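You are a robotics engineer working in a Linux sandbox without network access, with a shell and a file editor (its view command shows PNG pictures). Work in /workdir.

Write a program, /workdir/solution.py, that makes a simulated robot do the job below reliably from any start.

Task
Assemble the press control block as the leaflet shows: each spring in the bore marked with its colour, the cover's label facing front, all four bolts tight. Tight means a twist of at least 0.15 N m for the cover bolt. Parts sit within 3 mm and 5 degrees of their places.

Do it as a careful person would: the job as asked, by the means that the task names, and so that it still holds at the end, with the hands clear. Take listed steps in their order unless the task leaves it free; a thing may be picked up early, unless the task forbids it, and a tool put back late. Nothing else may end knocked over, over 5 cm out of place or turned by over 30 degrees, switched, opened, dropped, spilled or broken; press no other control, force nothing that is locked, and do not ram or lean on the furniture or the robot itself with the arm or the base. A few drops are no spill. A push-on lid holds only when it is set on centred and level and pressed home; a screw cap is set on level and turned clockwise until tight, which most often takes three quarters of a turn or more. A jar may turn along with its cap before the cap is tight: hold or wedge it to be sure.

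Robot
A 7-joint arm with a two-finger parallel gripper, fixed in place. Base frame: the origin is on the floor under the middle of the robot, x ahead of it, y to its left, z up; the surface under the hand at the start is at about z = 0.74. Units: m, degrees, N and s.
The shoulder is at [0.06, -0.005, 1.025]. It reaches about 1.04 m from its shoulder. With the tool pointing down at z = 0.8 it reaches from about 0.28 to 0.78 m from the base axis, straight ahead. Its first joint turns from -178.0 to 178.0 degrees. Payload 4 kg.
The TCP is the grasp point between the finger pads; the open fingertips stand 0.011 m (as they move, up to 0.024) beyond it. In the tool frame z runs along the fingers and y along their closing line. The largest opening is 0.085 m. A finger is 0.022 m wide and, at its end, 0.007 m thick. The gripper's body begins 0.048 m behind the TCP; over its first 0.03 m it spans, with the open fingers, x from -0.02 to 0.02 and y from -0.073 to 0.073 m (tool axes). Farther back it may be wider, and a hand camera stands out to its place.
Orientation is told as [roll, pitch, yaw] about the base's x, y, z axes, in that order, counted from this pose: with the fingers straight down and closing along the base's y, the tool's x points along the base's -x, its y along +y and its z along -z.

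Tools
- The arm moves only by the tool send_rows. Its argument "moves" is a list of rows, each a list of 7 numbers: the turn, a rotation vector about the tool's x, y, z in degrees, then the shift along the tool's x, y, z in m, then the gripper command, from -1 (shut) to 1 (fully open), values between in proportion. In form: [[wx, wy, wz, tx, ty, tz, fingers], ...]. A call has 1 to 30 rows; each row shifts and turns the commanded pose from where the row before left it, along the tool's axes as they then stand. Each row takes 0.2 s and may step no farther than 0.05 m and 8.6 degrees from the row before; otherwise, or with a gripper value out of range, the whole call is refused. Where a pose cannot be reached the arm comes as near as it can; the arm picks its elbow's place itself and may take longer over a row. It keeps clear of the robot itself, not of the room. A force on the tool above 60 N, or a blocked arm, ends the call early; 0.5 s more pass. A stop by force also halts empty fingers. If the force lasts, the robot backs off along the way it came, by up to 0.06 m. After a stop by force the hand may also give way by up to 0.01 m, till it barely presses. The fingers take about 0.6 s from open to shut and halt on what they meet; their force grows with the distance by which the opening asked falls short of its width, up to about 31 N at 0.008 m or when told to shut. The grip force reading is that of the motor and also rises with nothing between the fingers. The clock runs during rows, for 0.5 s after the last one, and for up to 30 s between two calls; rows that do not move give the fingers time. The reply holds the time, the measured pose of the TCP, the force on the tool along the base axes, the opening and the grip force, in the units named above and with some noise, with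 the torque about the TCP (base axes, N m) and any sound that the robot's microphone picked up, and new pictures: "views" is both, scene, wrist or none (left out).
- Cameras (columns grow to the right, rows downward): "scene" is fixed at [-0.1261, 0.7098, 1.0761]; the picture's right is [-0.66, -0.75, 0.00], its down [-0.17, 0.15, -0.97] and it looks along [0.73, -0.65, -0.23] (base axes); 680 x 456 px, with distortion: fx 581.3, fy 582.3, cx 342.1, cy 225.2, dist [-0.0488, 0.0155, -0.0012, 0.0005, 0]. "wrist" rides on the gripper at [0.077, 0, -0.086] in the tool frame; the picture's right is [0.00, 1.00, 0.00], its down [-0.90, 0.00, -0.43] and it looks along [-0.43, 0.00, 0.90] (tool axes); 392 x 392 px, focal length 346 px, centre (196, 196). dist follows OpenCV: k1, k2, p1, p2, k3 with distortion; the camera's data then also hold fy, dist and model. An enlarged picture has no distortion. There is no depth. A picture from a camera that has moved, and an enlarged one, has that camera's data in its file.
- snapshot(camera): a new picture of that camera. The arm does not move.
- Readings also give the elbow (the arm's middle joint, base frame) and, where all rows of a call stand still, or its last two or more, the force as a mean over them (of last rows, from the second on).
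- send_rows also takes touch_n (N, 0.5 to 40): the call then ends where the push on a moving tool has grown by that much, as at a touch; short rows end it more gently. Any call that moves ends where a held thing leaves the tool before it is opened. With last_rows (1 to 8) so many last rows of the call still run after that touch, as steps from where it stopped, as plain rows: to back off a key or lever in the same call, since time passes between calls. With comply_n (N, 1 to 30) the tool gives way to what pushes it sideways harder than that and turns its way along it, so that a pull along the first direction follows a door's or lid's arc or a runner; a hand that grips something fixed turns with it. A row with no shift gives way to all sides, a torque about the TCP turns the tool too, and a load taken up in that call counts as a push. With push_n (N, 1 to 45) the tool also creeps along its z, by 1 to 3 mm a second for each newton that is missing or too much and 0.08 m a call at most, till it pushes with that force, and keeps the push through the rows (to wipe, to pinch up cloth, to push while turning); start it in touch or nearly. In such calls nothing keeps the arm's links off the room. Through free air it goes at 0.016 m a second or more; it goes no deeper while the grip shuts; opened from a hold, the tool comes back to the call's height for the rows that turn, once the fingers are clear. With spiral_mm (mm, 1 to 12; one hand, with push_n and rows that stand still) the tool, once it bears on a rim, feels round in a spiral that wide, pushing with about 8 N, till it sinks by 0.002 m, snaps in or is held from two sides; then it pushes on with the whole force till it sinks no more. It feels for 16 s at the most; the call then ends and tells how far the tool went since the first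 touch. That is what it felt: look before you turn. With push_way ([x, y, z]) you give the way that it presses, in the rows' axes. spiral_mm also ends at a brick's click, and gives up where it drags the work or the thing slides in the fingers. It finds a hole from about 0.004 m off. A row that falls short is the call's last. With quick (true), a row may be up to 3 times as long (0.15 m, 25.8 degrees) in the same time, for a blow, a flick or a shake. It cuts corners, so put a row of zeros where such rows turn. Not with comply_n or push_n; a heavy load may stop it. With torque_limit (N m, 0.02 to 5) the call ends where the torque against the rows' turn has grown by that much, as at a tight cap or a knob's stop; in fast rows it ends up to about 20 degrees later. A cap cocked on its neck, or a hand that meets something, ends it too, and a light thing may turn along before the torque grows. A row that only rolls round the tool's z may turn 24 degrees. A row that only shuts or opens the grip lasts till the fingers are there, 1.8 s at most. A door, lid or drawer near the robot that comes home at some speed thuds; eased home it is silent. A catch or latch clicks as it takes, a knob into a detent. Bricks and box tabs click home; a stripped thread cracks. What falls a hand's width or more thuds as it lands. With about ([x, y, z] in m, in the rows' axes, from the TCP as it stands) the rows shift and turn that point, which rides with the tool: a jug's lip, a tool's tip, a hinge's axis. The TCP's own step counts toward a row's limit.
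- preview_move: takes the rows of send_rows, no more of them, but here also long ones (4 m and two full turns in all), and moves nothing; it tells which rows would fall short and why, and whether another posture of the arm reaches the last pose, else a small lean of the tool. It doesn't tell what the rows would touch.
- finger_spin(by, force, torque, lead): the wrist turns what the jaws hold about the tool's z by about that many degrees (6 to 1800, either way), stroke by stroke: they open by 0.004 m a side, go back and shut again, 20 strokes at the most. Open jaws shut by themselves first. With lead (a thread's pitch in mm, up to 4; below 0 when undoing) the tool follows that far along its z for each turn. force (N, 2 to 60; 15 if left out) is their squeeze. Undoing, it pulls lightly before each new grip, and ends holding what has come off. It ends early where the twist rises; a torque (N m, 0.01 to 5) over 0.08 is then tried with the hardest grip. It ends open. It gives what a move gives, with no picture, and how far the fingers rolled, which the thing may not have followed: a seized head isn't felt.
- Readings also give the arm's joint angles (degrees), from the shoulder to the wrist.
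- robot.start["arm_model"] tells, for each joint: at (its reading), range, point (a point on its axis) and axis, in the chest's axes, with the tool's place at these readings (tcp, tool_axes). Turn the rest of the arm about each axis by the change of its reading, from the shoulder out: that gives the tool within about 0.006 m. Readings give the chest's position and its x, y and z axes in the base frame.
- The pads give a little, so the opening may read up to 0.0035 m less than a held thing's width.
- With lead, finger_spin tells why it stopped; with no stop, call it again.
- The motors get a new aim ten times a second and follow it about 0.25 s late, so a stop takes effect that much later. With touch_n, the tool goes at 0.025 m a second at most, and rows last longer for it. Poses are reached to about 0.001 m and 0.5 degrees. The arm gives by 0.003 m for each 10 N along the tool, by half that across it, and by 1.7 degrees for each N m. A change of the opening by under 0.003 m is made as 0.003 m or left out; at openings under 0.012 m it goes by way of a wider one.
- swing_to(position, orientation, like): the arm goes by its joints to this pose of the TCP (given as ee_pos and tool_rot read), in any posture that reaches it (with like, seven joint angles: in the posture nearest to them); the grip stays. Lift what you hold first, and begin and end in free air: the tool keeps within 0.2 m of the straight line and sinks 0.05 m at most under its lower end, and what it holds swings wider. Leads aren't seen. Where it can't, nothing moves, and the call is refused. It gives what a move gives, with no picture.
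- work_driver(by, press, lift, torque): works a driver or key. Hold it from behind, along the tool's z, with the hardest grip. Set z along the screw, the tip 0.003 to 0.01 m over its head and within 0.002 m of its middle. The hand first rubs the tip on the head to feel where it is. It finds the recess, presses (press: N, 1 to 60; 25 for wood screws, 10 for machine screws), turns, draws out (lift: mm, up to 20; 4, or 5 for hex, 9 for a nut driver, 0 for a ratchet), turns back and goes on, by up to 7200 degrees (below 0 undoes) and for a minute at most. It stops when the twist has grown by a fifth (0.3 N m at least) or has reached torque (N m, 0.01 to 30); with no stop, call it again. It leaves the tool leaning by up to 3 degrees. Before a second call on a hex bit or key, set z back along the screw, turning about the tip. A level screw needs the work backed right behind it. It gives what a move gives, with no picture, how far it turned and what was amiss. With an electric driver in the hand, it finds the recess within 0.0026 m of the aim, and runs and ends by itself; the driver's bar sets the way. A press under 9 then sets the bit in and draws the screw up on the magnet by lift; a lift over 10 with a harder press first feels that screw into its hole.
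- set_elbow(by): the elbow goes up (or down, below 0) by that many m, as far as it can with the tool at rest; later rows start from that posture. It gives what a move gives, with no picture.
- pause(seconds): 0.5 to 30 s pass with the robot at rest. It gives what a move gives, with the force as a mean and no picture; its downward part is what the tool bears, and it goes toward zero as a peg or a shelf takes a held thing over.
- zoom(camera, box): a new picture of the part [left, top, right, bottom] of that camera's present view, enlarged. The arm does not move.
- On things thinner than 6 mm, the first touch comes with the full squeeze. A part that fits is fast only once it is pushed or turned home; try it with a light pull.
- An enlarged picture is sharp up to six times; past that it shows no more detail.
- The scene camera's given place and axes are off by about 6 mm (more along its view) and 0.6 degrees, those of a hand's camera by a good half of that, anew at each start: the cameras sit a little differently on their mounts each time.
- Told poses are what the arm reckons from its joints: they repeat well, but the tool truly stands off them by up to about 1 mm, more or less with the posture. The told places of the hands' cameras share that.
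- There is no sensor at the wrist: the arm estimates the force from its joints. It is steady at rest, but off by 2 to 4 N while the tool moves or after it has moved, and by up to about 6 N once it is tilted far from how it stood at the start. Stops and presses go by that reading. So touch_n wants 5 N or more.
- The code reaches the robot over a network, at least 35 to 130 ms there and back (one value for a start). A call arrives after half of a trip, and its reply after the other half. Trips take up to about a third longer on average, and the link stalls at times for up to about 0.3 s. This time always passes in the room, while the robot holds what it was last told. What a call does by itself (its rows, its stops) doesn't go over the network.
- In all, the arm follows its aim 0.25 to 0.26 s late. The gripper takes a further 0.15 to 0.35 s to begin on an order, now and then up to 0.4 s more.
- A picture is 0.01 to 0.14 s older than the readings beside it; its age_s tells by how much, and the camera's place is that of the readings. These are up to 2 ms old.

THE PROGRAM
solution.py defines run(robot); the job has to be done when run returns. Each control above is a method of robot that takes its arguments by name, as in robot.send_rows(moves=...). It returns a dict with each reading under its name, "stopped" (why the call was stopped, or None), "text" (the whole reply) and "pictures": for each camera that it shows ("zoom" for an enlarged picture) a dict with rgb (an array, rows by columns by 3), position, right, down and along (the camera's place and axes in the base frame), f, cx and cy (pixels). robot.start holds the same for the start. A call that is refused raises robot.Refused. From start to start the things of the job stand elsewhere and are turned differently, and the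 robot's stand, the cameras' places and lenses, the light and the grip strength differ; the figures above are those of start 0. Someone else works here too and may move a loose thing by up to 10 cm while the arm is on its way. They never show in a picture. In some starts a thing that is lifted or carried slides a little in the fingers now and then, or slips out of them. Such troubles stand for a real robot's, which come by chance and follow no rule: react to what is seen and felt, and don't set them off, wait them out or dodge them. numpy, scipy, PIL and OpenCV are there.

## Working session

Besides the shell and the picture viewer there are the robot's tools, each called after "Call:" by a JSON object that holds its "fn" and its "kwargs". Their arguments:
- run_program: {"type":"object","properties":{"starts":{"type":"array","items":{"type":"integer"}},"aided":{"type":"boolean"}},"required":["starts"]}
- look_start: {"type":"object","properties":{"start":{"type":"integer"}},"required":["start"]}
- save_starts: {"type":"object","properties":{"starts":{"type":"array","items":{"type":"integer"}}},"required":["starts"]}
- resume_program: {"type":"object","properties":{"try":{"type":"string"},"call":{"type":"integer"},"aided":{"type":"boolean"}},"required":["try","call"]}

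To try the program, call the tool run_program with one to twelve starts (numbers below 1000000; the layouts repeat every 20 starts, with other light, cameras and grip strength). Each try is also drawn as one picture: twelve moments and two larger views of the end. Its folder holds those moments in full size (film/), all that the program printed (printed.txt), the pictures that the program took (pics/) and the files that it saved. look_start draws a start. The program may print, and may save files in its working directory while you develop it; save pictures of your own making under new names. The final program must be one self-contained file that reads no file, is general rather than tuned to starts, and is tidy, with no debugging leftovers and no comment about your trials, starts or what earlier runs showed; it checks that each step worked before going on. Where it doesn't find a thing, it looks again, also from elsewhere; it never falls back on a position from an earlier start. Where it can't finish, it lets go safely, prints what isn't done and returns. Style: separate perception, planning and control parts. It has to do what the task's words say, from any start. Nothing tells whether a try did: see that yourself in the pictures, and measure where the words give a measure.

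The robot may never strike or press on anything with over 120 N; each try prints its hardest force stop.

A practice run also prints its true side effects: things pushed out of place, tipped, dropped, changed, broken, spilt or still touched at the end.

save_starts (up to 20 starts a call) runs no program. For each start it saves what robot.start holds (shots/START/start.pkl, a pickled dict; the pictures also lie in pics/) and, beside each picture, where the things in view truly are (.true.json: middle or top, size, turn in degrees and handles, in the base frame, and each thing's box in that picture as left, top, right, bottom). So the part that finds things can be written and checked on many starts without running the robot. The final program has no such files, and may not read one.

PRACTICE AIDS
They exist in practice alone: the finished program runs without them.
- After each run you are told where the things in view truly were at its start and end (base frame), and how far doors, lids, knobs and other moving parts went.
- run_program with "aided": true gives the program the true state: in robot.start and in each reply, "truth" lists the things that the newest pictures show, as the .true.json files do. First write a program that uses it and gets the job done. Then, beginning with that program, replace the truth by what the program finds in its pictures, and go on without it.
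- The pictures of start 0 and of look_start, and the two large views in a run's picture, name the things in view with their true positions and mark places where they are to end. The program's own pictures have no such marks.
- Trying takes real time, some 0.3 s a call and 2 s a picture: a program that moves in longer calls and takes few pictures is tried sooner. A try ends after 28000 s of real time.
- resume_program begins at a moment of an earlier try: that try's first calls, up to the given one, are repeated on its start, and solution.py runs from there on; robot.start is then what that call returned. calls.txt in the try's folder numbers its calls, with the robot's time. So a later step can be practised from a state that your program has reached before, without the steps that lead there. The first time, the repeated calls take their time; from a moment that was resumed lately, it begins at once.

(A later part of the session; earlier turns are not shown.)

```bash
cd /workdir; cat src/a_model.py src/g_plan.py
```

```text
"""Assemble the press control block: cages, poppets, springs, orifice, dowels, cover and bolts.

The file has five sections: the parts' drawings, perception, planning, control and the job.
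Lengths are in metres and angles in degrees; positions are in the robot's base frame.
"""
from contextlib import suppress
from dataclasses import dataclass, field, fields, replace
from functools import cached_property, lru_cache, partial
from itertools import permutations, product

import cv2
import numpy as np
from scipy.optimize import least_squares
from scipy.spatial.transform import Rotation

# ======================================================================================
# The parts' drawings
# ======================================================================================

MM = 0.001
UP = np.array([0.0, 0.0, 1.0])
NOMINAL_TABLE = 0.74

# The block's frame lies in the middle of its top: x from its front to its back, y to the left.
BLOCK_SIZE = np.array([84, 200, 56]) * MM
BORE_PITCH = 56 * MM
MARK_X = -34.5 * MM
MARK_RADIUS = 6.5 * MM
ORIFICE_HOLE = (16 * MM, -28 * MM)
DOWEL_HOLES = ((16 * MM, 28 * MM), (-16 * MM, -28 * MM))
BOLT_HOLES = tuple((x * MM, y * MM) for x, y in ((18, 82), (-18, -82), (-18, 82), (18, -82)))
COLOURS = ("green", "red", "blue")

# The cover's frame is laid like the block's, so its label faces along -x.
COVER_SIZE = np.array([56, 184, 32]) * MM
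COVER_HOLE_RADIUS = 4.5 * MM

# What else stands on the table: the hex key in its stand, two racks and the leaflet.
HANDLE_RADIUS, HANDLE_HEIGHT = 8 * MM, 76 * MM
STAND_SIZE = np.array([37, 41, 34]) * MM
RACK_SIZES = np.array([(37, 281, 18.5), (31, 297, 24.5)]) * MM
LEAFLET_WIDTH, LEAFLET_HEIGHT, LEAFLET_DEPTH, LEAFLET_TILT = 0.42, 0.27, 0.2, 26.0


@dataclass(frozen=True)
class Kind:
    """A round part. Its sizes are given in millimetres and kept in metres."""
    name: str
    look: str               # the paint or shade by which it is found
    radius: float
    length: float
    foot_radius: float
    grip_depth: float       # how far the fingers reach down from its top
    mouth: float            # where its hole begins, over the block's top
    seated: float           # where its top ends, over the block's top
    rings: tuple            # the edges on its top, as (radius, height)
    foot_rings: tuple = ()  # those on its foot, if its ends differ
    ribbed: tuple = ()      # from where to where under its top its flank is grooved
    raised: float = 0       # how far a rack lifts it off the table

    def __post_init__(self):
        def scaled(size):
            return tuple(map(scaled, size)) if isinstance(size, tuple) else size * MM

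        for size in fields(self)[2:]:
            object.__setattr__(self, size.name, scaled(getattr(self, size.name)))

    @property
    def ends_alike(self):
        return not self.foot_rings

    @property
    def lying_tilt(self):
        """Its angle from upright when it lies on a level top."""
        return 90 - np.degrees(np.arctan2(self.radius - self.foot_radius, self.length - self.grip_depth))

    def radius_at(self, depth):
        return np.where(depth < self.grip_depth, self.radius, self.foot_radius)


CAGE = Kind("cage", "grey", 15.5, 54, 15.5, grip_depth=16, mouth=0, seated=10,
            rings=((15, 0), (10.1, 0), (9.1, -1)), foot_rings=((14.1, 0), (6.1, 0)), ribbed=(44, 51))
POPPET = Kind("poppet", "grey", 9, 54, 9, grip_depth=16, mouth=10, seated=18,
              rings=((9, -0.5), (8.5, 0), (7.1, 0), (6.3, -0.8)), foot_rings=((9, -1.2), (7.85, 0)),
              ribbed=(8, 24))
SPRINGS = {colour: Kind(f"{colour} spring", colour, 6, 38, 6, grip_depth=13, mouth=18, seated=26,
                        rings=((5.7, -1), (3.6, -1)), raised=7) for colour in COLOURS}
ORIFICE = Kind("orifice", "brass", 6, 24, 6, grip_depth=9, mouth=0, seated=12,
               rings=((5, 0), (6, -1), (1.2, 0)))
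DOWEL = Kind("dowel", "grey", 5, 30, 5, grip_depth=11, mouth=0, seated=14, rings=((4, 0), (5, -1)))
BOLT = Kind("bolt", "dark", 6.5, 53, 4, grip_depth=8, mouth=32, seated=40,
            rings=((6.4, -0.6), (3.6, 0)), foot_rings=((3.2, 0), (6.4, -45)), raised=5)
BOLT_THREAD = 5 * MM
PARTS_LIST = {CAGE: 3, POPPET: 3, **dict.fromkeys(SPRINGS.values(), 1), ORIFICE: 1, DOWEL: 2, BOLT: 4}


def trace(*words, **values):
    pass


def unit(v):
    return v / np.linalg.norm(v, axis=-1, keepdims=True)


def wrap(angle):
    return (angle + 180.0) % 360.0 - 180.0


def turn_z(angle):
    c, s = np.cos(np.radians(angle)), np.sin(np.radians(angle))
    return np.array([[c, -s, 0.0], [s, c, 0.0], [0.0, 0.0, 1.0]])


def turn_y(angle):
    c, s = np.cos(np.radians(angle)), np.sin(np.radians(angle))
    return np.array([[c, 0.0, s], [0.0, 1.0, 0.0], [-s, 0.0, c]])


def bearing(v):
    return float(np.degrees(np.arctan2(v[1], v[0])))


def flat_distance(p, q):
    return float(np.hypot(p[0] - q[0], p[1] - q[1]))


def box_distance(u, v):
    """The signed distance from a right-angled corner, given those from its two faces."""
    return np.sqrt(np.maximum(u, 0) ** 2 + np.maximum(v, 0) ** 2) + np.minimum(np.maximum(u, v), 0)


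@dataclass
class Frame:
    """A level frame: its origin and its turn about the vertical."""
    origin: np.ndarray
    yaw: float

    @property
    def axes(self):
        return turn_z(self.yaw)

    def point(self, x, y, z=0.0):
        return self.origin + self.axes @ (x, y, z)

    def local(self, points):
        return (points - self.origin) @ self.axes


@dataclass
class Slant(Frame):
    """A frame that is also pitched about its x, and then rolled about its y."""
    pitch: float
    roll: float

    @property
    def axes(self):
        return Rotation.from_euler("ZXY", (self.yaw, self.pitch, self.roll), degrees=True).as_matrix()


@dataclass
class Prism:
    """An upright box with rounded sides; its frame lies in the middle of its top."""
    frame: Frame
    half: tuple = (0.0, 0.0)
    radius: float = 0.0

    def beside(self, points):
        """How far the points are from its footprint; below zero inside."""
        local = np.abs(self.frame.local(points))
        return box_distance(local[..., 0] - self.half[0], local[..., 1] - self.half[1]) - self.radius

    def distance(self, points):
        return box_distance(self.beside(points), self.frame.local(points)[..., 2])

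    def corners(self, floor, margin=0.0):
        x, y = np.add(self.half, self.radius + margin)
        return np.array([self.frame.point(*corner) for corner in
                         product((-x, x), (-y, y), (floor - self.frame.origin[2], margin))])


@dataclass
class Leaflet:
    """The leaning leaflet; its frame lies in the middle of its foot, with x to its back."""
    frame: Frame

    def distance(self, points):
        x, y, z = np.moveaxis(self.frame.local(points), -1, 0)
        tilt = np.radians(LEAFLET_TILT)
        return np.max([z * np.sin(tilt) - x * np.cos(tilt), np.abs(y) - LEAFLET_WIDTH / 2,
                       z - LEAFLET_HEIGHT, x - LEAFLET_DEPTH], axis=0) - 5 * MM

    @property
    def footprint(self):
        return Prism(replace(self.frame, origin=self.frame.point(LEAFLET_DEPTH, 0)),
                     (LEAFLET_DEPTH, LEAFLET_WIDTH / 2))

    def corners(self, floor, margin=0.0):
        half = LEAFLET_WIDTH / 2 + 0.012
        outline = ((-margin, floor - self.frame.origin[2]), (LEAFLET_DEPTH, 0),
                   (LEAFLET_HEIGHT * np.tan(np.radians(LEAFLET_TILT)), LEAFLET_HEIGHT + 0.01))
        return np.array([self.frame.point(x, y, z) for x, z in outline for y in (-half, half)])


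@dataclass(eq=False)
class Part:
    """A round part: the middle of its top, and its axis from its foot to its top."""
    kind: Kind
    top: np.ndarray
    axis: np.ndarray = field(default_factory=UP.copy)

    @property
    def tilt(self):
        return float(np.degrees(np.arccos(np.clip(self.axis[2], -1, 1))))

    @property
    def middle(self):
        return self.top - self.axis * self.kind.length / 2

    @property
    def lowest(self):
        kind = self.kind
        depths = np.array([0, kind.grip_depth - 1e-6, kind.length])
        return np.min(self.top[2] - depths * self.axis[2] - kind.radius_at(depths) * np.hypot(*self.axis[:2]))

    @property
    def solid(self):
        level, half = np.hypot(*self.axis[:2]), self.kind.length / 2
        rise = half * abs(self.axis[2]) + self.kind.radius * level
        return Prism(Frame(self.middle + UP * rise, bearing(self.axis)), (half * level, 0), self.kind.radius)

    @property
    def spheres(self):
        """Spheres that fill it, as rows of x, y, z and radius."""
        kind = self.kind
        depths = np.linspace(kind.radius, kind.length - kind.foot_radius, 4)
        return np.c_[self.top - np.outer(depths, self.axis), kind.radius_at(depths)]

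    @property
    def skin(self):
        """Points all over its flank."""
        kind, depths = self.kind, np.linspace(0, self.kind.length, 28)[:, None, None]
        around = arc(1, count=16).points @ (turn_z(bearing(self.axis)) @ turn_y(self.tilt)).T
        return (self.top - depths * self.axis + kind.radius_at(depths) * around).reshape(-1, 3)

    def reversed(self):
        return Part(self.kind, self.top - self.axis * self.kind.length, -self.axis)

    def resting(self, level):
        """The same part, raised or lowered until it touches that level."""
        return replace(self, top=self.top + UP * (level - self.lowest))


def among(part, parts):
    """Whether one of the parts is of the same kind and at the same place."""
    return any(other.kind is part.kind and flat_distance(other.middle, part.middle) < 4 * MM
               for other in parts)


@dataclass(frozen=True)
class Seat:
    """A place for a part: a hole in the block's frame, or the cover's hole over it."""
    kind: Kind
    hole: tuple
    name: str

    def top(self, block):
        """Where the part's top is once it has dropped in; a bolt then rests on its thread."""
        return block.point(*self.hole, self.kind.seated + BOLT_THREAD * (self.kind is BOLT))

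    def hover(self, block):
        """Where the part's top is while the camera checks the hole and the grip."""
        return block.point(*self.hole, (0.066 if self.kind is BOLT else 0.036) + self.kind.length)


def cover_solid(frame):
    return Prism(frame, tuple(COVER_SIZE[:2] / 2))


def standing_box(frame, size, table):
    """A box of that size that stands on the table under the frame."""
    return Prism(Frame(np.r_[frame.origin[:2], table + size[2]], frame.yaw), tuple(size[:2] / 2))


TOOL_DOWN = np.diag([-1.0, 1.0, -1.0])
CAMERA_PLACE = np.array([0.0768, 0.0, -0.086])
CAMERA_ALONG = unit(np.array([-0.4293, 0.0, 0.9031]))
CAMERA_AXES = np.array([(0, 1, 0), np.cross(CAMERA_ALONG, (0, 1, 0)), CAMERA_ALONG]).T
FULL_OPENING = 0.085


def fingertip(opening):
    """How far the fingertips stand beyond the TCP."""
    return float(np.interp(opening, [0, 0.02, 0.04, 0.06, 0.085],
                           [0.024, 0.0235, 0.0215, 0.018, 0.011]))


def finger_boxes(opening):
    """Boxes around the finger on the tool's +y side, as their lowest and highest corners."""
    pad, tip = opening / 2, fingertip(opening)
    return [((-0.011, pad, tip - 0.038), (0.011, pad + 0.0075, tip)),
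            ((-0.008, pad + 0.0075, tip - 0.038), (0.008, pad + 0.0135, tip - 0.007)),
            ((-0.016, pad, tip - 0.056), (0.016, pad + 0.03, tip - 0.038))]


def finger_corners(opening, margin=1.5 * MM):
    """The corners of the boxes around both fingers and their knuckles, in the tool's frame."""
    knuckle = (-0.018, opening / 2, -0.06), (0.018, 0.075, fingertip(opening) - 0.05)
    return [np.array(list(product(*zip(np.subtract(low, margin), np.add(high, margin))))) * side
            for low, high in [*finger_boxes(opening), knuckle] for side in ((1, 1, 1), (1, -1, 1))]


@dataclass
class Pose:
    """A tool pose with a level closing line. A positive lean lifts the camera over the TCP."""
    place: np.ndarray
    heading: float
    lean: float = 0.0

    @property
    def axes(self):
        return turn_z(self.heading) @ turn_y(self.lean) @ TOOL_DOWN

    def moved(self, by):
        return replace(self, place=self.place + by)

    def at_height(self, z):
        return replace(self, place=np.array([self.place[0], self.place[1], z]))

    def toward(self, other, share):
        return Pose(self.place + share * (other.place - self.place),
                    self.heading + share * (other.heading - self.heading),
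                    self.lean + share * (other.lean - self.lean))


@dataclass
class Grip:
    """How a thing sits in the hand: the lean at which it is upright, and where its top then is
    from the TCP, in level axes turned by the tool's heading."""
    lean: float
    offset: np.ndarray

    def pose(self, top, heading):
        return Pose(top - turn_z(heading) @ self.offset, heading, self.lean)

    def top(self, pose):
        return pose.place + turn_z(pose.heading) @ turn_y(pose.lean - self.lean) @ self.offset


# ---- Clearance ----

ROOMY, CRAMPED = 6 * MM, 1.5 * MM
FINGER_GAP, RELEASE_GAP = 4 * MM, 3 * MM
LEAST_ENTRY = 5 * MM
TRAVEL_HEIGHT = 0.07    # of the lowest point of hand and load: over every loose part
LEANS = (0, 10, 18, 25, 31, 37, 43)


@lru_cache(maxsize=256)
def hand_spheres(opening):
    """Spheres that cover the hand, as rows of x, y, z and radius in the tool's frame."""
    spheres = [(x, side * y, z, 0) for low, high in finger_boxes(opening) for side in (1, -1)
               for x, y, z in product(*map(np.linspace, low, high, (5, 2, 6)))]
    for half, z in ((opening / 2 + 0.031, -0.048), (max(0.066, opening / 2 + 0.031), -0.065)):
        spheres += [(x, y, z, 0) for x in (-0.02, 0, 0.02) for y in np.linspace(-half, half, 11)]
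    link = np.linspace((opening / 2 + 0.0255, fingertip(opening) - 0.051), (0.06, fingertip(opening) - 0.096), 8)
    spheres += [(x, side * y, z, 0.0075) for x in (-0.007, 0.007) for side in (1, -1) for y, z in link]
    spheres += [(0, 0, z, 0.05) for z in (-0.12, -0.16, -0.2, -0.25, -0.31)]
    return np.array(spheres + [(0.083, 0, -0.098, 0.033), (0.05, 0, -0.125, 0.025)])


def cover_spheres(cover):
    width, length, height = COVER_SIZE
    return np.array([(*cover.point(x, y, z), 0) for y in np.linspace(-length / 2, length / 2, 13)
                     for x in (-width / 2, 0, width / 2) for z in (0, -height)])


@dataclass
class Grasp:
    """How a thing is taken: the pose, the thing's width and spheres, and the fingers' gap to it."""
    pose: Pose
    width: float
    spheres: np.ndarray
    gap: float = FINGER_GAP
    grip: Grip = None
    play: float = 0.0   # how much farther the fingers may close as they turn the thing

    @property
    def held_spheres(self):
        """The thing's spheres in the tool's frame."""
        return np.c_[(self.spheres[:, :3] - self.pose.place) @ self.pose.axes, self.spheres[:, 3]]


def clearance(poses, spheres, solids, table):
    """For each pose, how near the spheres come to the solids or the table."""
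< truncated lines 395-512 >
...ther in bench.blocked)


def cramp_cost(room):
    return (2 * np.maximum(ROOMY - room, 0) + 0.1 * np.maximum(0.02 - room, 0)) / MM


def plan_placing(bench, seat, grip):
    """The heading for putting the part in, how far over its seat it is let go, and the cost."""
    block, kind = bench.block, seat.kind
    top, width = seat.top(block), 2 * kind.radius
    spheres = hand_spheres(width + 2 * RELEASE_GAP)
    solids = [solid for solid in bench.solids() if solid.distance(top) < 0.13]
    highest = block.origin[2] + kind.mouth + kind.length - LEAST_ENTRY - top[2]
    drops = np.linspace(MM, min(highest, 0.024), 8)
    best = None
    for heading in headings_at(top):
        hover = grip.pose(seat.hover(block), heading)
        if not (reachable(hover) and reachable(grip.pose(top, heading))):
            continue
        if kind is not BOLT and not any(in_sight(hover, width, block.mark(colour), MARK_RADIUS)
                                        for colour in COLOURS):
            continue
        room = clearance([grip.pose(top + UP * drop, heading) for drop in drops],
                         spheres, solids, block.table)
        askew = abs(wrap(2 * (heading - block.yaw - 90))) / 2
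        costs = ((0.3 * drops + 1.5 * np.maximum(2.5 * MM - room, 0)) / MM
                 + 0.03 * askew + 0.01 * roll_of(hover))
        for drop, cost in zip(drops[room > MM], costs[room > MM]):
            if best is None or cost < best[2]:
                best = heading, drop, cost
    return best


def grasps_of(bench, part):
    """For each grip that has room at the part: its cost, its best heading and the grip."""
    kind, width = part.kind, 2 * part.kind.radius
    others = replace(bench, parts=[other for other in bench.parts if other is not part])
    solids = [solid for solid in others.solids() if solid.distance(part.top) < 0.2]
    spheres = hand_spheres(width + 2 * FINGER_GAP)
    for aheads in ((0,), (4 * MM, -4 * MM, 7 * MM, -7 * MM)):
        roomy = False
        for lean, ahead in product(LEANS, aheads):
            grip = top_grip(width, kind.grip_depth, lean, ahead)
            poses = [grip.pose(part.top, heading) for heading in headings_at(part.top)]
            poses = [pose for pose in poses if workable(pose, 0.07)]
            if not poses:
                continue
            room = clearance(poses, spheres, solids, bench.block.table)
            costs = (cramp_cost(room) + [0.015 * roll_of(pose) for pose in poses]
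                     + [30 * barred(bench, pose) for pose in poses] + 0.12 * lean + 0.5 * abs(ahead) / MM)
            best = np.argmin(costs)
            roomy |= room[best] > ROOMY and lean >= 18
            if room[best] > CRAMPED:
                yield costs[best], poses[best].heading, grip
        if roomy:
            return


def plan_transfer(bench, seat, parts):
    """The one of these parts that is best taken for the seat, its grasp's heading and the grip."""
    grasps = sorted(((*grasp, part) for part in parts for grasp in grasps_of(bench, part)),
                    key=lambda grasp: grasp[0])
    placings, least, best = {}, np.inf, None
    for cost, heading, grip, part in grasps:
        if cost + 1 > least:
            break
        key = (grip.lean, *grip.offset)
        if key not in placings:
            placings[key] = plan_placing(bench, seat, grip)
        if placings[key] and cost + placings[key][2] < least:
            least, best = cost + placings[key][2], (part, heading, grip)
    return best


def look_pose(bench, part, heading, grip):
    """The pose straight over the grasp, with the fingers clear of anything that may stand there."""
    rise = max(0.022, bench.block.table + 0.065 - part.top[2]) + part.kind.grip_depth
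    return grip.pose(part.top + UP * rise, heading)


def assembly_seats(block):
    """The seats of what goes under the cover, in the leaflet's order."""
    bores = [((0.0, block.bore_y[colour]), colour) for colour in COLOURS]
    return ([Seat(kind, hole, f"{kind.name} in the {colour} bore")
             for kind in (CAGE, POPPET) for hole, colour in bores]
            + [Seat(SPRINGS[colour], hole, f"{colour} spring") for hole, colour in bores]
            + [Seat(ORIFICE, ORIFICE_HOLE, "orifice")]
            + [Seat(DOWEL, hole, f"dowel {number}") for number, hole in enumerate(DOWEL_HOLES, 1)])


def bolt_seats():
    """The bolts' seats, crosswise."""
    return [Seat(BOLT, hole, f"bolt {number}") for number, hole in enumerate(BOLT_HOLES, 1)]


def plan_cover(bench):
    """The grip for the cover and the tool's heading from the cover's yaw; None if there is no room."""
    cover, block = bench.cover, bench.block
    seat = block.point(0, 0, COVER_SIZE[2])
    solids = replace(bench, cover=None).solids()
    best = None
    for lean, turn in product((0, 10, 18, 25, -10), (90, -90)):
        grip = top_grip(COVER_SIZE[0], 0.02, lean, ahead=3 * MM)
        take = unwound(grip.pose(cover.origin, cover.yaw + turn))
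        put = unwound(grip.pose(seat, block.yaw + turn))
        if not (reachable(take) and reachable(take.moved(UP * 0.08)) and roll_of(take) < 165
                and workable(put, 0.06)):
            continue
        for gap in (7 * MM, 3 * MM):
            room = clearance([take], hand_spheres(COVER_SIZE[0] + 2 * gap), solids, block.table)[0]
            cost = 0.2 * abs(lean) + 0.03 * roll_of(take) + (2 * max(ROOMY - room, 0) - gap / 2) / MM
            if room > CRAMPED and (best is None or cost < best[0]):
                best = cost, grip, turn, gap
    return best and best[1:]


def plan_laying_flat(bench):
    """For a cover that lies askew: its grasp, and the pose that lays it on free table; or None."""
    cover, solids, table = bench.cover, replace(bench, cover=None).solids(), bench.block.table
    top = cover.point(0, 0, -COVER_SIZE[2] / 2) + replace(cover, roll=0).axes[:, 2] * COVER_SIZE[2] / 2
    spots = [spot for spot, room in sorted(bench.free, key=lambda free: -free[1])
             if 0.35 < flat_distance(spot, SHOULDER) < 0.62 and room > 0.05][:80]
    for depth, gap, lean, turn in product((0.02, 0.014), (0.01, 3 * MM), (0, 12, -12, 24), (90, -90)):
        grip, heading = top_grip(COVER_SIZE[0], depth, lean), cover.yaw + turn
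        pose = Pose(np.zeros(3), heading, lean - np.sign(turn) * cover.pitch)
        pose = unwound(pose.moved(top - grip.top(pose)))
        grasp = Grasp(pose, COVER_SIZE[0] + 6 * MM, cover_spheres(cover), gap, grip, play=6 * MM)
        hand = hand_spheres(grasp.width + 2 * gap)
        if (roll_of(pose) > 160 or not (reachable(pose) and reachable(pose.moved(UP * 0.05)))
                or barred(bench, pose) or clearance([pose], hand, solids, table)[0] < MM):
            continue
        for spot, twist in product(spots, (0, 45, -45, 90, -90)):
            release = grip.pose(spot + UP * (COVER_SIZE[2] - MM), natural_heading(spot) + twist)
            if (workable(release, 0.06) and
                    clearance([release], np.vstack([hand, grasp.held_spheres]), solids, -np.inf)[0] > 0.02):
                return grasp, release
    return None


def side_views(bench, cover):
    """Views from which one of the cover's long sides is seen, the easiest first."""
    poses = []
    for turn, lean in product(range(0, 360, 20), (0, 12, 40, 52)):
        pose = unwound(viewpoint(cover.point(0, 0, -0.016), 0.27, cover.yaw + turn, lean))
        facing = abs(pose.axes @ CAMERA_ALONG @ turn_z(cover.yaw)[:, 0])
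        if facing > 0.2 and workable(pose, 0):
            poses.append((0.004 * roll_of(pose) - min(facing, 0.4), pose))
    return with_room(bench, [pose for _, pose in sorted(poses, key=lambda entry: entry[0])],
                     hand_spheres(FULL_OPENING))


# ---- Standing a fallen part up ----

TURNING_LEANS = (-25, -20, -10, 0, 15, 30, 45, 65, 70)
LEAST_COVER = 6 * MM


def close_views(bench, target):
    """Up to three views of the target from different sides, the open and steep ones first."""
    def cost(pose):
        sight = target - np.outer(np.linspace(0, 0.2, 80), pose.axes @ CAMERA_ALONG)
        gaps = np.min([solid.distance(sight) for solid in bench.bodies()], axis=0)
        hidden = gaps.min() < min(gaps[0], 8 * MM) - MM
        return abs(pose.lean - NADIR_LEAN) + 0.05 * roll_of(pose) + 100 * hidden

    poses = [viewpoint(target, 0.24, natural_heading(target) + twist, lean)
             for twist in (0, -40, 40, -80, 80, -120, 120) for lean in (NADIR_LEAN, 0, 12, 38, 50, 62)]
    chosen = []
    for pose in sorted(with_room(bench, filter(reachable, poses), hand_spheres(FULL_OPENING)), key=cost):
        ray = pose.axes @ CAMERA_ALONG
        if all(ray @ other.axes @ CAMERA_ALONG < np.cos(np.radians(23)) for other in chosen):
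            chosen.append(pose)
    return chosen[:3]


def crosswise_grasps(part):
    """Grasps across the part: each with its cost and the lean for setting the part down.

    The part is set down upright if the hand can turn that far, and lying otherwise.
    """
    kind, width, spheres = part.kind, 2 * part.kind.radius, part.spheres
    depths = np.arange(0.5 * MM, kind.length, MM)
    depths = depths[kind.radius_at(depths) == kind.radius]
    azimuths = [bearing(part.axis)] if 3 < part.tilt < 177 else range(0, 360, 30)
    for side, lean, tilt in product((1, -1), TURNING_LEANS, (0, kind.lying_tilt)):
        down = lean + side * (part.tilt - tilt)
        poses = [unwound(Pose(part.middle, azimuth + 90 + 90 * side, lean)) for azimuth in azimuths]
        if not TURNING_LEANS[0] - 1 < down < TURNING_LEANS[-1] + 2:
            continue
        axis = part.axis @ poses[0].axes
        across = np.array([-axis[2], 0, axis[0]]) * np.copysign(1, axis[0])
        for depth, beyond in product(np.arange(0, kind.length + MM, 4 * MM), np.arange(-6, 11, 1.5) * MM):
            top = (0, 0, fingertip(width)) + depth * axis - beyond * across
            x, _, z = (top - np.outer(depths, axis)).T
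            held, firm = (depths[(np.abs(x) < 0.0105) & (np.abs(fingertip(width) - 0.014 - z) < half)]
                          for half in (0.013, 0.0105))
            if len(held) * MM >= LEAST_COVER and min(top[2], top[2] - kind.length * axis[2]) > -0.032:
                cost = (20 * (tilt > 0) + sum(0.25 * max(16 - len(some), 0) for some in (held, firm))
                        + 0.02 * abs(lean) + 0.08 * abs(held.mean() - kind.length / 2) / MM)
                for pose in poses:
                    grasp = Grasp(replace(pose, place=part.top - pose.axes @ top), width, spheres)
                    yield cost + 0.02 * roll_of(pose), grasp, down


def oblique_grasps(part):
    """Grasps from any side, which only serve to carry a lying part into the open."""
    skin, spheres = part.skin - part.middle, part.spheres
    for heading, lean in product(headings_at(part.middle, 13), (0, 15, -15, 30, 45)):
        axes = Pose(UP, heading, lean).axes
        x, y, z = (skin @ axes).T
        endwise = abs(part.axis @ axes[:, 1])
        for ahead in np.arange(-24, 25, 3) * MM:
            between, held = (np.abs(x - ahead) < half for half in (0.014, 0.008))
            if held.mean() < 0.15:
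                continue
            width = np.ptp(y[between])
            play = (width - 2 * part.kind.foot_radius) * (endwise < 0.97)
            for beyond in (1.5 * MM, 3 * MM, 5 * MM, 8 * MM):
                place = (ahead, y[between].min() + width / 2, z[held].mean() + beyond - fingertip(width - play))
                cost = (36 + 0.05 * abs(lean) + (0.25 * abs(ahead) - 0.5 * beyond) / MM
                        + 16 * endwise * np.sqrt(1 - min(endwise, 1) ** 2))
                yield cost, Grasp(Pose(part.middle + axes @ place, heading, lean), width, spheres, play=play), lean


def carried(part, taken, pose):
    """The part that was taken at one pose, with the tool at another."""
    turn = pose.axes @ taken.axes.T
    return Part(part.kind, pose.place + turn @ (part.top - taken.place), turn @ part.axis)


def resting_pose(part, taken, spot, heading, lean):
    """The pose at which the part, as it was taken, rests on that spot."""
    pose = Pose(spot, heading, lean)
    moved = carried(part, taken, pose)
    return pose.moved(np.r_[(spot - moved.middle)[:2], spot[2] - moved.lowest])


def plan_setting_down(bench, part, grasp, lean):
    """The nearest pose with that lean that sets the held part on free table; None if there is none.

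    A part that is laid down must leave room for the grasp that stands it up.
    """
    solids, spheres = bench.solids(), hand_spheres(round(grasp.width + 2 * FINGER_GAP, 3))
    spots = [(spot, min(room, *(solid.distance(spot) for solid in solids), 0.08))
             for spot, room in bench.free if 0.4 < flat_distance(spot, SHOULDER) < 0.56]
    for spot, room in sorted(spots, key=lambda free: flat_distance(free[0], part.top) - 6 * free[1])[:60]:
        poses = [resting_pose(part, grasp.pose, spot, heading, lean) for heading in headings_at(spot, 26)]
        for pose in sorted(poses, key=lambda pose: abs(roll_of(pose) - 1.3 * max(lean, 0))):
            moved, needed = carried(part, grasp.pose, pose), [pose]
            if moved.tilt > 10:
                needed.append(unwound(Pose(moved.top + UP * 0.012, bearing(moved.axis) + 180, -25)))
            if (room > 0.04 and all(workable(each, 0.06) and roll_of(each) < 125 for each in needed)
                    and clearance(needed, spheres, solids, -np.inf).min() > 0.015):
                return pose
    return None


def plan_righting(bench, part):
    """The grasp and the pose of release that stand the part on free table, or bring that nearer."""
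    bench = replace(bench, parts=[other for other in bench.parts if other is not part])
    table = bench.block.table
    solids = [solid for solid in bench.solids() if solid.distance(part.top) < 0.3]
    ends = [part, part.reversed()] if part.kind.ends_alike else [part]
    options = [(*option, end) for end in ends for option in crosswise_grasps(end)]
    if 30 < part.tilt < 150:
        options += [(*option, part) for option in oblique_grasps(part)]
    hopeless = set()
    for _, grasp, lean, end in sorted(options, key=lambda option: option[0] + 60 * barred(bench, option[1].pose)):
        pose, shut = grasp.pose, hand_spheres(round(grasp.width - grasp.play, 3))
        down = resting_pose(end, pose, np.r_[0, 0, table], 0, lean)
        if (round(lean) in hopeless or clearance([pose, down], shut, [], table).min() < 0.7 * MM
                or not workable(pose, 0.05) or clearance([pose], shut, solids, -np.inf)[0] < 0.5 * MM):
            continue
        for gap in (FINGER_GAP, 2 * MM):
            if clearance([pose], hand_spheres(round(grasp.width + 2 * gap, 3)), solids, -np.inf)[0] > MM:
                if down := plan_setting_down(bench, end, grasp, lean):
                    return replace(grasp, gap=gap), down
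                hopeless.add(round(lean))
                break
    return None
```

```bash
cd /workdir; sed -n 44,168p src/g_plan.py; cat src/f_reach.py
```

```text
def clearance(poses, spheres, solids, table):
    """For each pose, how near the spheres come to the solids or the table."""
    points = np.array([pose.place + spheres[:, :3] @ pose.axes.T for pose in poses])
    gaps = points[..., 2] - table
    for solid in solids:
        gaps = np.minimum(gaps, solid.distance(points))
    return (gaps - spheres[:, 3]).min(axis=1)


def with_room(bench, poses, spheres):
    """Those of the poses that keep well clear of everything."""
    return [pose for pose in poses if pose and
            clearance([pose], spheres, bench.solids(), bench.block.table)[0] > 0.02]


def in_sight(pose, opening, point, radius):
    """Whether the camera sees a disc at that point past the fingers and what they hold."""
    rim = (point + arc(radius + 3 * MM, count=8).points - pose.place) @ pose.axes
    seen = (rim - CAMERA_PLACE) @ CAMERA_AXES
    rays = CAMERA_PLACE + np.linspace(0.2, 1, 60)[:, None, None] * (rim - CAMERA_PLACE)
    rays[..., 1] = np.abs(rays[..., 1])
    return np.all(np.abs(seen[:, :2]) < 0.52 * seen[:, 2:]) and not any(
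        np.all((rays >= (low[0], 0, low[2])) & (rays <= high), axis=-1).any()
        for low, high in finger_boxes(opening))


# ---- Routes ----

def polar(pose):
    """Bearing, radius and height about the shoulder, then the wrist's roll and the lean."""
    natural = natural_heading(pose.place)
    return np.array([natural - 180, flat_distance(pose.place, SHOULDER), pose.place[2],
                     pose.heading - natural, pose.lean])


def from_polar(angle, radius, z, roll, lean):
    return Pose(SHOULDER * (1, 1, 0) + turn_z(angle) @ (radius, 0, z), angle + 180 + roll, lean)


def eased(pose):
    """The pose, leaning less if the arm cannot take it as it is."""
    poses = (replace(pose, lean=pose.lean - np.copysign(by, pose.lean))
             for by in np.arange(0, abs(pose.lean), 4))
    return next(filter(reachable, poses), pose)


def sweep(start, goal):
    """Poses on the arc about the shoulder from one pose to the other."""
    count = int(max(np.linalg.norm(goal.place - start.place) / 0.042,
                    np.hypot(goal.heading - start.heading, goal.lean - start.lean) / 7)) + 1
    between = np.linspace(polar(start), polar(goal), count + 1)[1:-1]
    return [eased(from_polar(*values)) for values in between] + [goal]


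def climb(pose, height, widest):
    """Poses that lead straight up from the pose, then in or out as far as the reach demands."""
    poses = [pose.at_height(z) for z in np.arange(pose.place[2], height, 0.01)]
    poses = [pose for pose in poses if reachable(pose, slack=5 * MM)][-1:]
    angle, radius, z, roll, lean = polar(pose)
    for shift in sorted(np.arange(-50, 30) * 0.01, key=abs):
        top = from_polar(angle, min(radius, widest) + shift, max(z, height), roll, lean)
        if reachable(top):
            return poses + [top] if shift or widest < radius else [top]
    return poses + [pose.at_height(max(z, height))]


def plan_route(bench, start, goal, spheres):
    """Poses that lead up, over everything on the bench and down to the goal."""
    solids, table = bench.solids(), bench.block.table
    ends = clearance([start, goal], spheres, solids, table)
    enough = np.clip(ends.min() - MM, 7 * MM, 0.012)
    if np.linalg.norm(goal.place - start.place) < 0.12:
        direct = [start.toward(goal, share) for share in np.linspace(0, 1, 12)]
        if clearance(direct, spheres, solids, table).min() > enough and all(map(reachable, direct[1:])):
            return [goal]
    hanging = np.array([np.max(spheres[:, 3] - spheres[:, :3] @ pose.axes[2]) for pose in (start, goal)])
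    best = (-np.inf, None)
    for lift, widest in ((0, 1), (0.035, 1), (0.07, 1), (0.07, 0.62), (0.07, 0.48), (0.14, 0.48),
                         (0.22, 1), (0.22, 0.42)):
        up, down = (climb(pose, table + TRAVEL_HEIGHT + lift + hang, widest)
                    for pose, hang in zip((start, goal), hanging))
        across = up + sweep(up[-1], down[-1]) + down[-2::-1]
        stations = [a.toward(b, share) for a, b in zip(across, across[1:]) for share in (0, 0.5, 1)]
        room = clearance(stations, spheres, solids, table).min()
        room -= 0.004 * sum(not reachable(pose, slack=8 * MM) for pose in across)
        route = across[:1] + across + [goal]    # the doubled pose keeps the corner from being cut
        if room > 0.012:
            return route
        if room > best[0]:
            best = room, route
    return best[1]


# ---- Grasps and placings ----

def headings_at(place, step=10):
    return natural_heading(place) + np.arange(-130, 131, step)


def roll_of(pose):
    return abs(pose.heading - natural_heading(pose.place))


def top_grip(width, depth, lean, ahead=0.0):
    """The grip whose pads cover `depth` of an upright thing, `ahead` of its middle."""
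    along = Pose(UP, 0, lean).axes[:, 2]
    pads = fingertip(width) - depth / 2 * np.cos(np.radians(lean))
    return Grip(lean, pads * along + (ahead, 0, depth / 2))


def workable(pose, rise):
    """Whether the arm takes the pose and can go straight up from it."""
    return roll_of(pose) < WRIST_ROLL_LIMIT and all(
        reachable(pose.moved(UP * z)) for z in (0, rise))


def barred(bench, pose):
    """Whether the hand has been stopped before on its way down to much the same pose."""
    return any(flat_distance(pose.place, other.place) < 0.015 and abs(pose.lean - other.lean) < 12
               and abs(wrap(pose.heading - other.heading)) < 18 for other in bench.blocked)


def cramp_cost(room):
    return (2 * np.maximum(ROOMY - room, 0) + 0.1 * np.maximum(0.02 - room, 0)) / MM
# ======================================================================================
# Planning
# ======================================================================================

SHOULDER = np.array([0.06, 0.0, 1.025])
UPPER_ARM, FOREARM, WRIST_TO_TCP = 0.4208, 0.3143, 0.3095
LONGEST_STRETCH = 0.715
STEEPEST_UPPER_ARM = 80.0   # nearer to upright, the shoulder may swing round to its stop
WRIST_BEND_RANGE = 14.0, 110.0
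FOREARM_TWIST_LIMIT, WRIST_ROLL_LIMIT = 92.0, 140.0
NADIR_LEAN = 25.4


def natural_heading(place):
    """The heading with the wrist in the middle of its roll and the camera on the far side."""
    return bearing(place - SHOULDER) + 180.0


def unwound(pose):
    """The same pose with its heading counted from the middle of the wrist's roll."""
    natural = natural_heading(pose.place)
    return replace(pose, heading=natural + wrap(pose.heading - natural))


def wrist_of(pose):
    """Where the wrist is from the shoulder, and the level normal of the plane through both."""
    wrist = pose.place - WRIST_TO_TCP * pose.axes[:, 2] - SHOULDER
    return wrist, unit(np.array([-wrist[1], wrist[0], 0.0]))


def reachable(pose, slack=0.0):
    """Whether the arm, with its elbow up, takes the pose with some of its range to spare."""
    wrist, normal = wrist_of(pose)
    stretch, radius = np.linalg.norm(wrist), np.hypot(*wrist[:2])
    if not (0.3 < stretch < LONGEST_STRETCH + slack and radius > 0.14):
        return False
    rise = np.arcsin(wrist[2] / stretch) + np.arccos(
        (UPPER_ARM ** 2 + stretch ** 2 - FOREARM ** 2) / (2 * UPPER_ARM * stretch))
    forearm = unit(wrist - UPPER_ARM * np.r_[np.cos(rise) * wrist[:2] / radius, np.sin(rise)])
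    ahead, aside, under = np.array([forearm, normal, np.cross(normal, forearm)]) @ pose.axes[:, 2]
    rise, bend, twist = np.degrees([rise, np.arccos(np.clip(ahead, -1, 1)), np.arctan2(aside, under)])
    return (rise < STEEPEST_UPPER_ARM and WRIST_BEND_RANGE[0] < bend < WRIST_BEND_RANGE[1]
            and abs(twist) < FOREARM_TWIST_LIMIT)


def viewpoint(target, distance, heading, lean):
    """The pose from which the camera looks straight at the target from that distance."""
    axes = Pose(target, heading, lean).axes
    return Pose(target - axes @ (CAMERA_PLACE + distance * CAMERA_ALONG), heading, lean)


def overview(target, height):
    """The most upright view of the target, from that height over it, that the arm reaches."""
    for lean in NADIR_LEAN + np.array(sorted(range(-39, 50, 3), key=abs)):
        distance = height / np.cos(np.radians(lean - NADIR_LEAN))
        pose = viewpoint(target, distance, natural_heading(target), lean)
        if reachable(pose):
            return pose
    return None


def search_poses():
    """High views over the whole bench, from its middle outward."""
    targets = [SHOULDER * (1, 1, 0) + turn_z(angle + stagger) @ (radius, 0, NOMINAL_TABLE)
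               for radius, stagger in ((0.43, 0), (0.55, -15), (0.32, -15), (0.68, 0))
               for angle in (10, 40, -20, -50, 70)]
    return [pose for pose in (overview(target, 0.52) for target in targets) if pose]


def calibration_poses(block):
    """Views of the block's marks from all sides."""
    target = block.point(MARK_X, 0)
    poses = [viewpoint(target, distance, natural_heading(target) + twist, lean)
             for twist, lean, distance in ((0, 22, 0.27), (-45, 15, 0.3), (-90, 35, 0.22),
                                           (-90, 0, 0.22), (0, 0, 0.24), (45, 15, 0.3),
                                           (90, 0, 0.22), (90, 35, 0.22))]
    return [pose for pose in poses if reachable(pose)]


def survey_poses(block):
    """Overlapping views of the table all round the block."""
    lanes = np.linspace(0.43, -0.43, 6)
    spots = [(-0.13, y) for y in lanes] + [(0.11, y) for y in lanes[::-1]]
    poses = [overview(block.point(x, y, -BLOCK_SIZE[2]), 0.43) for x, y in spots]
    return [pose for pose in poses if pose]
```

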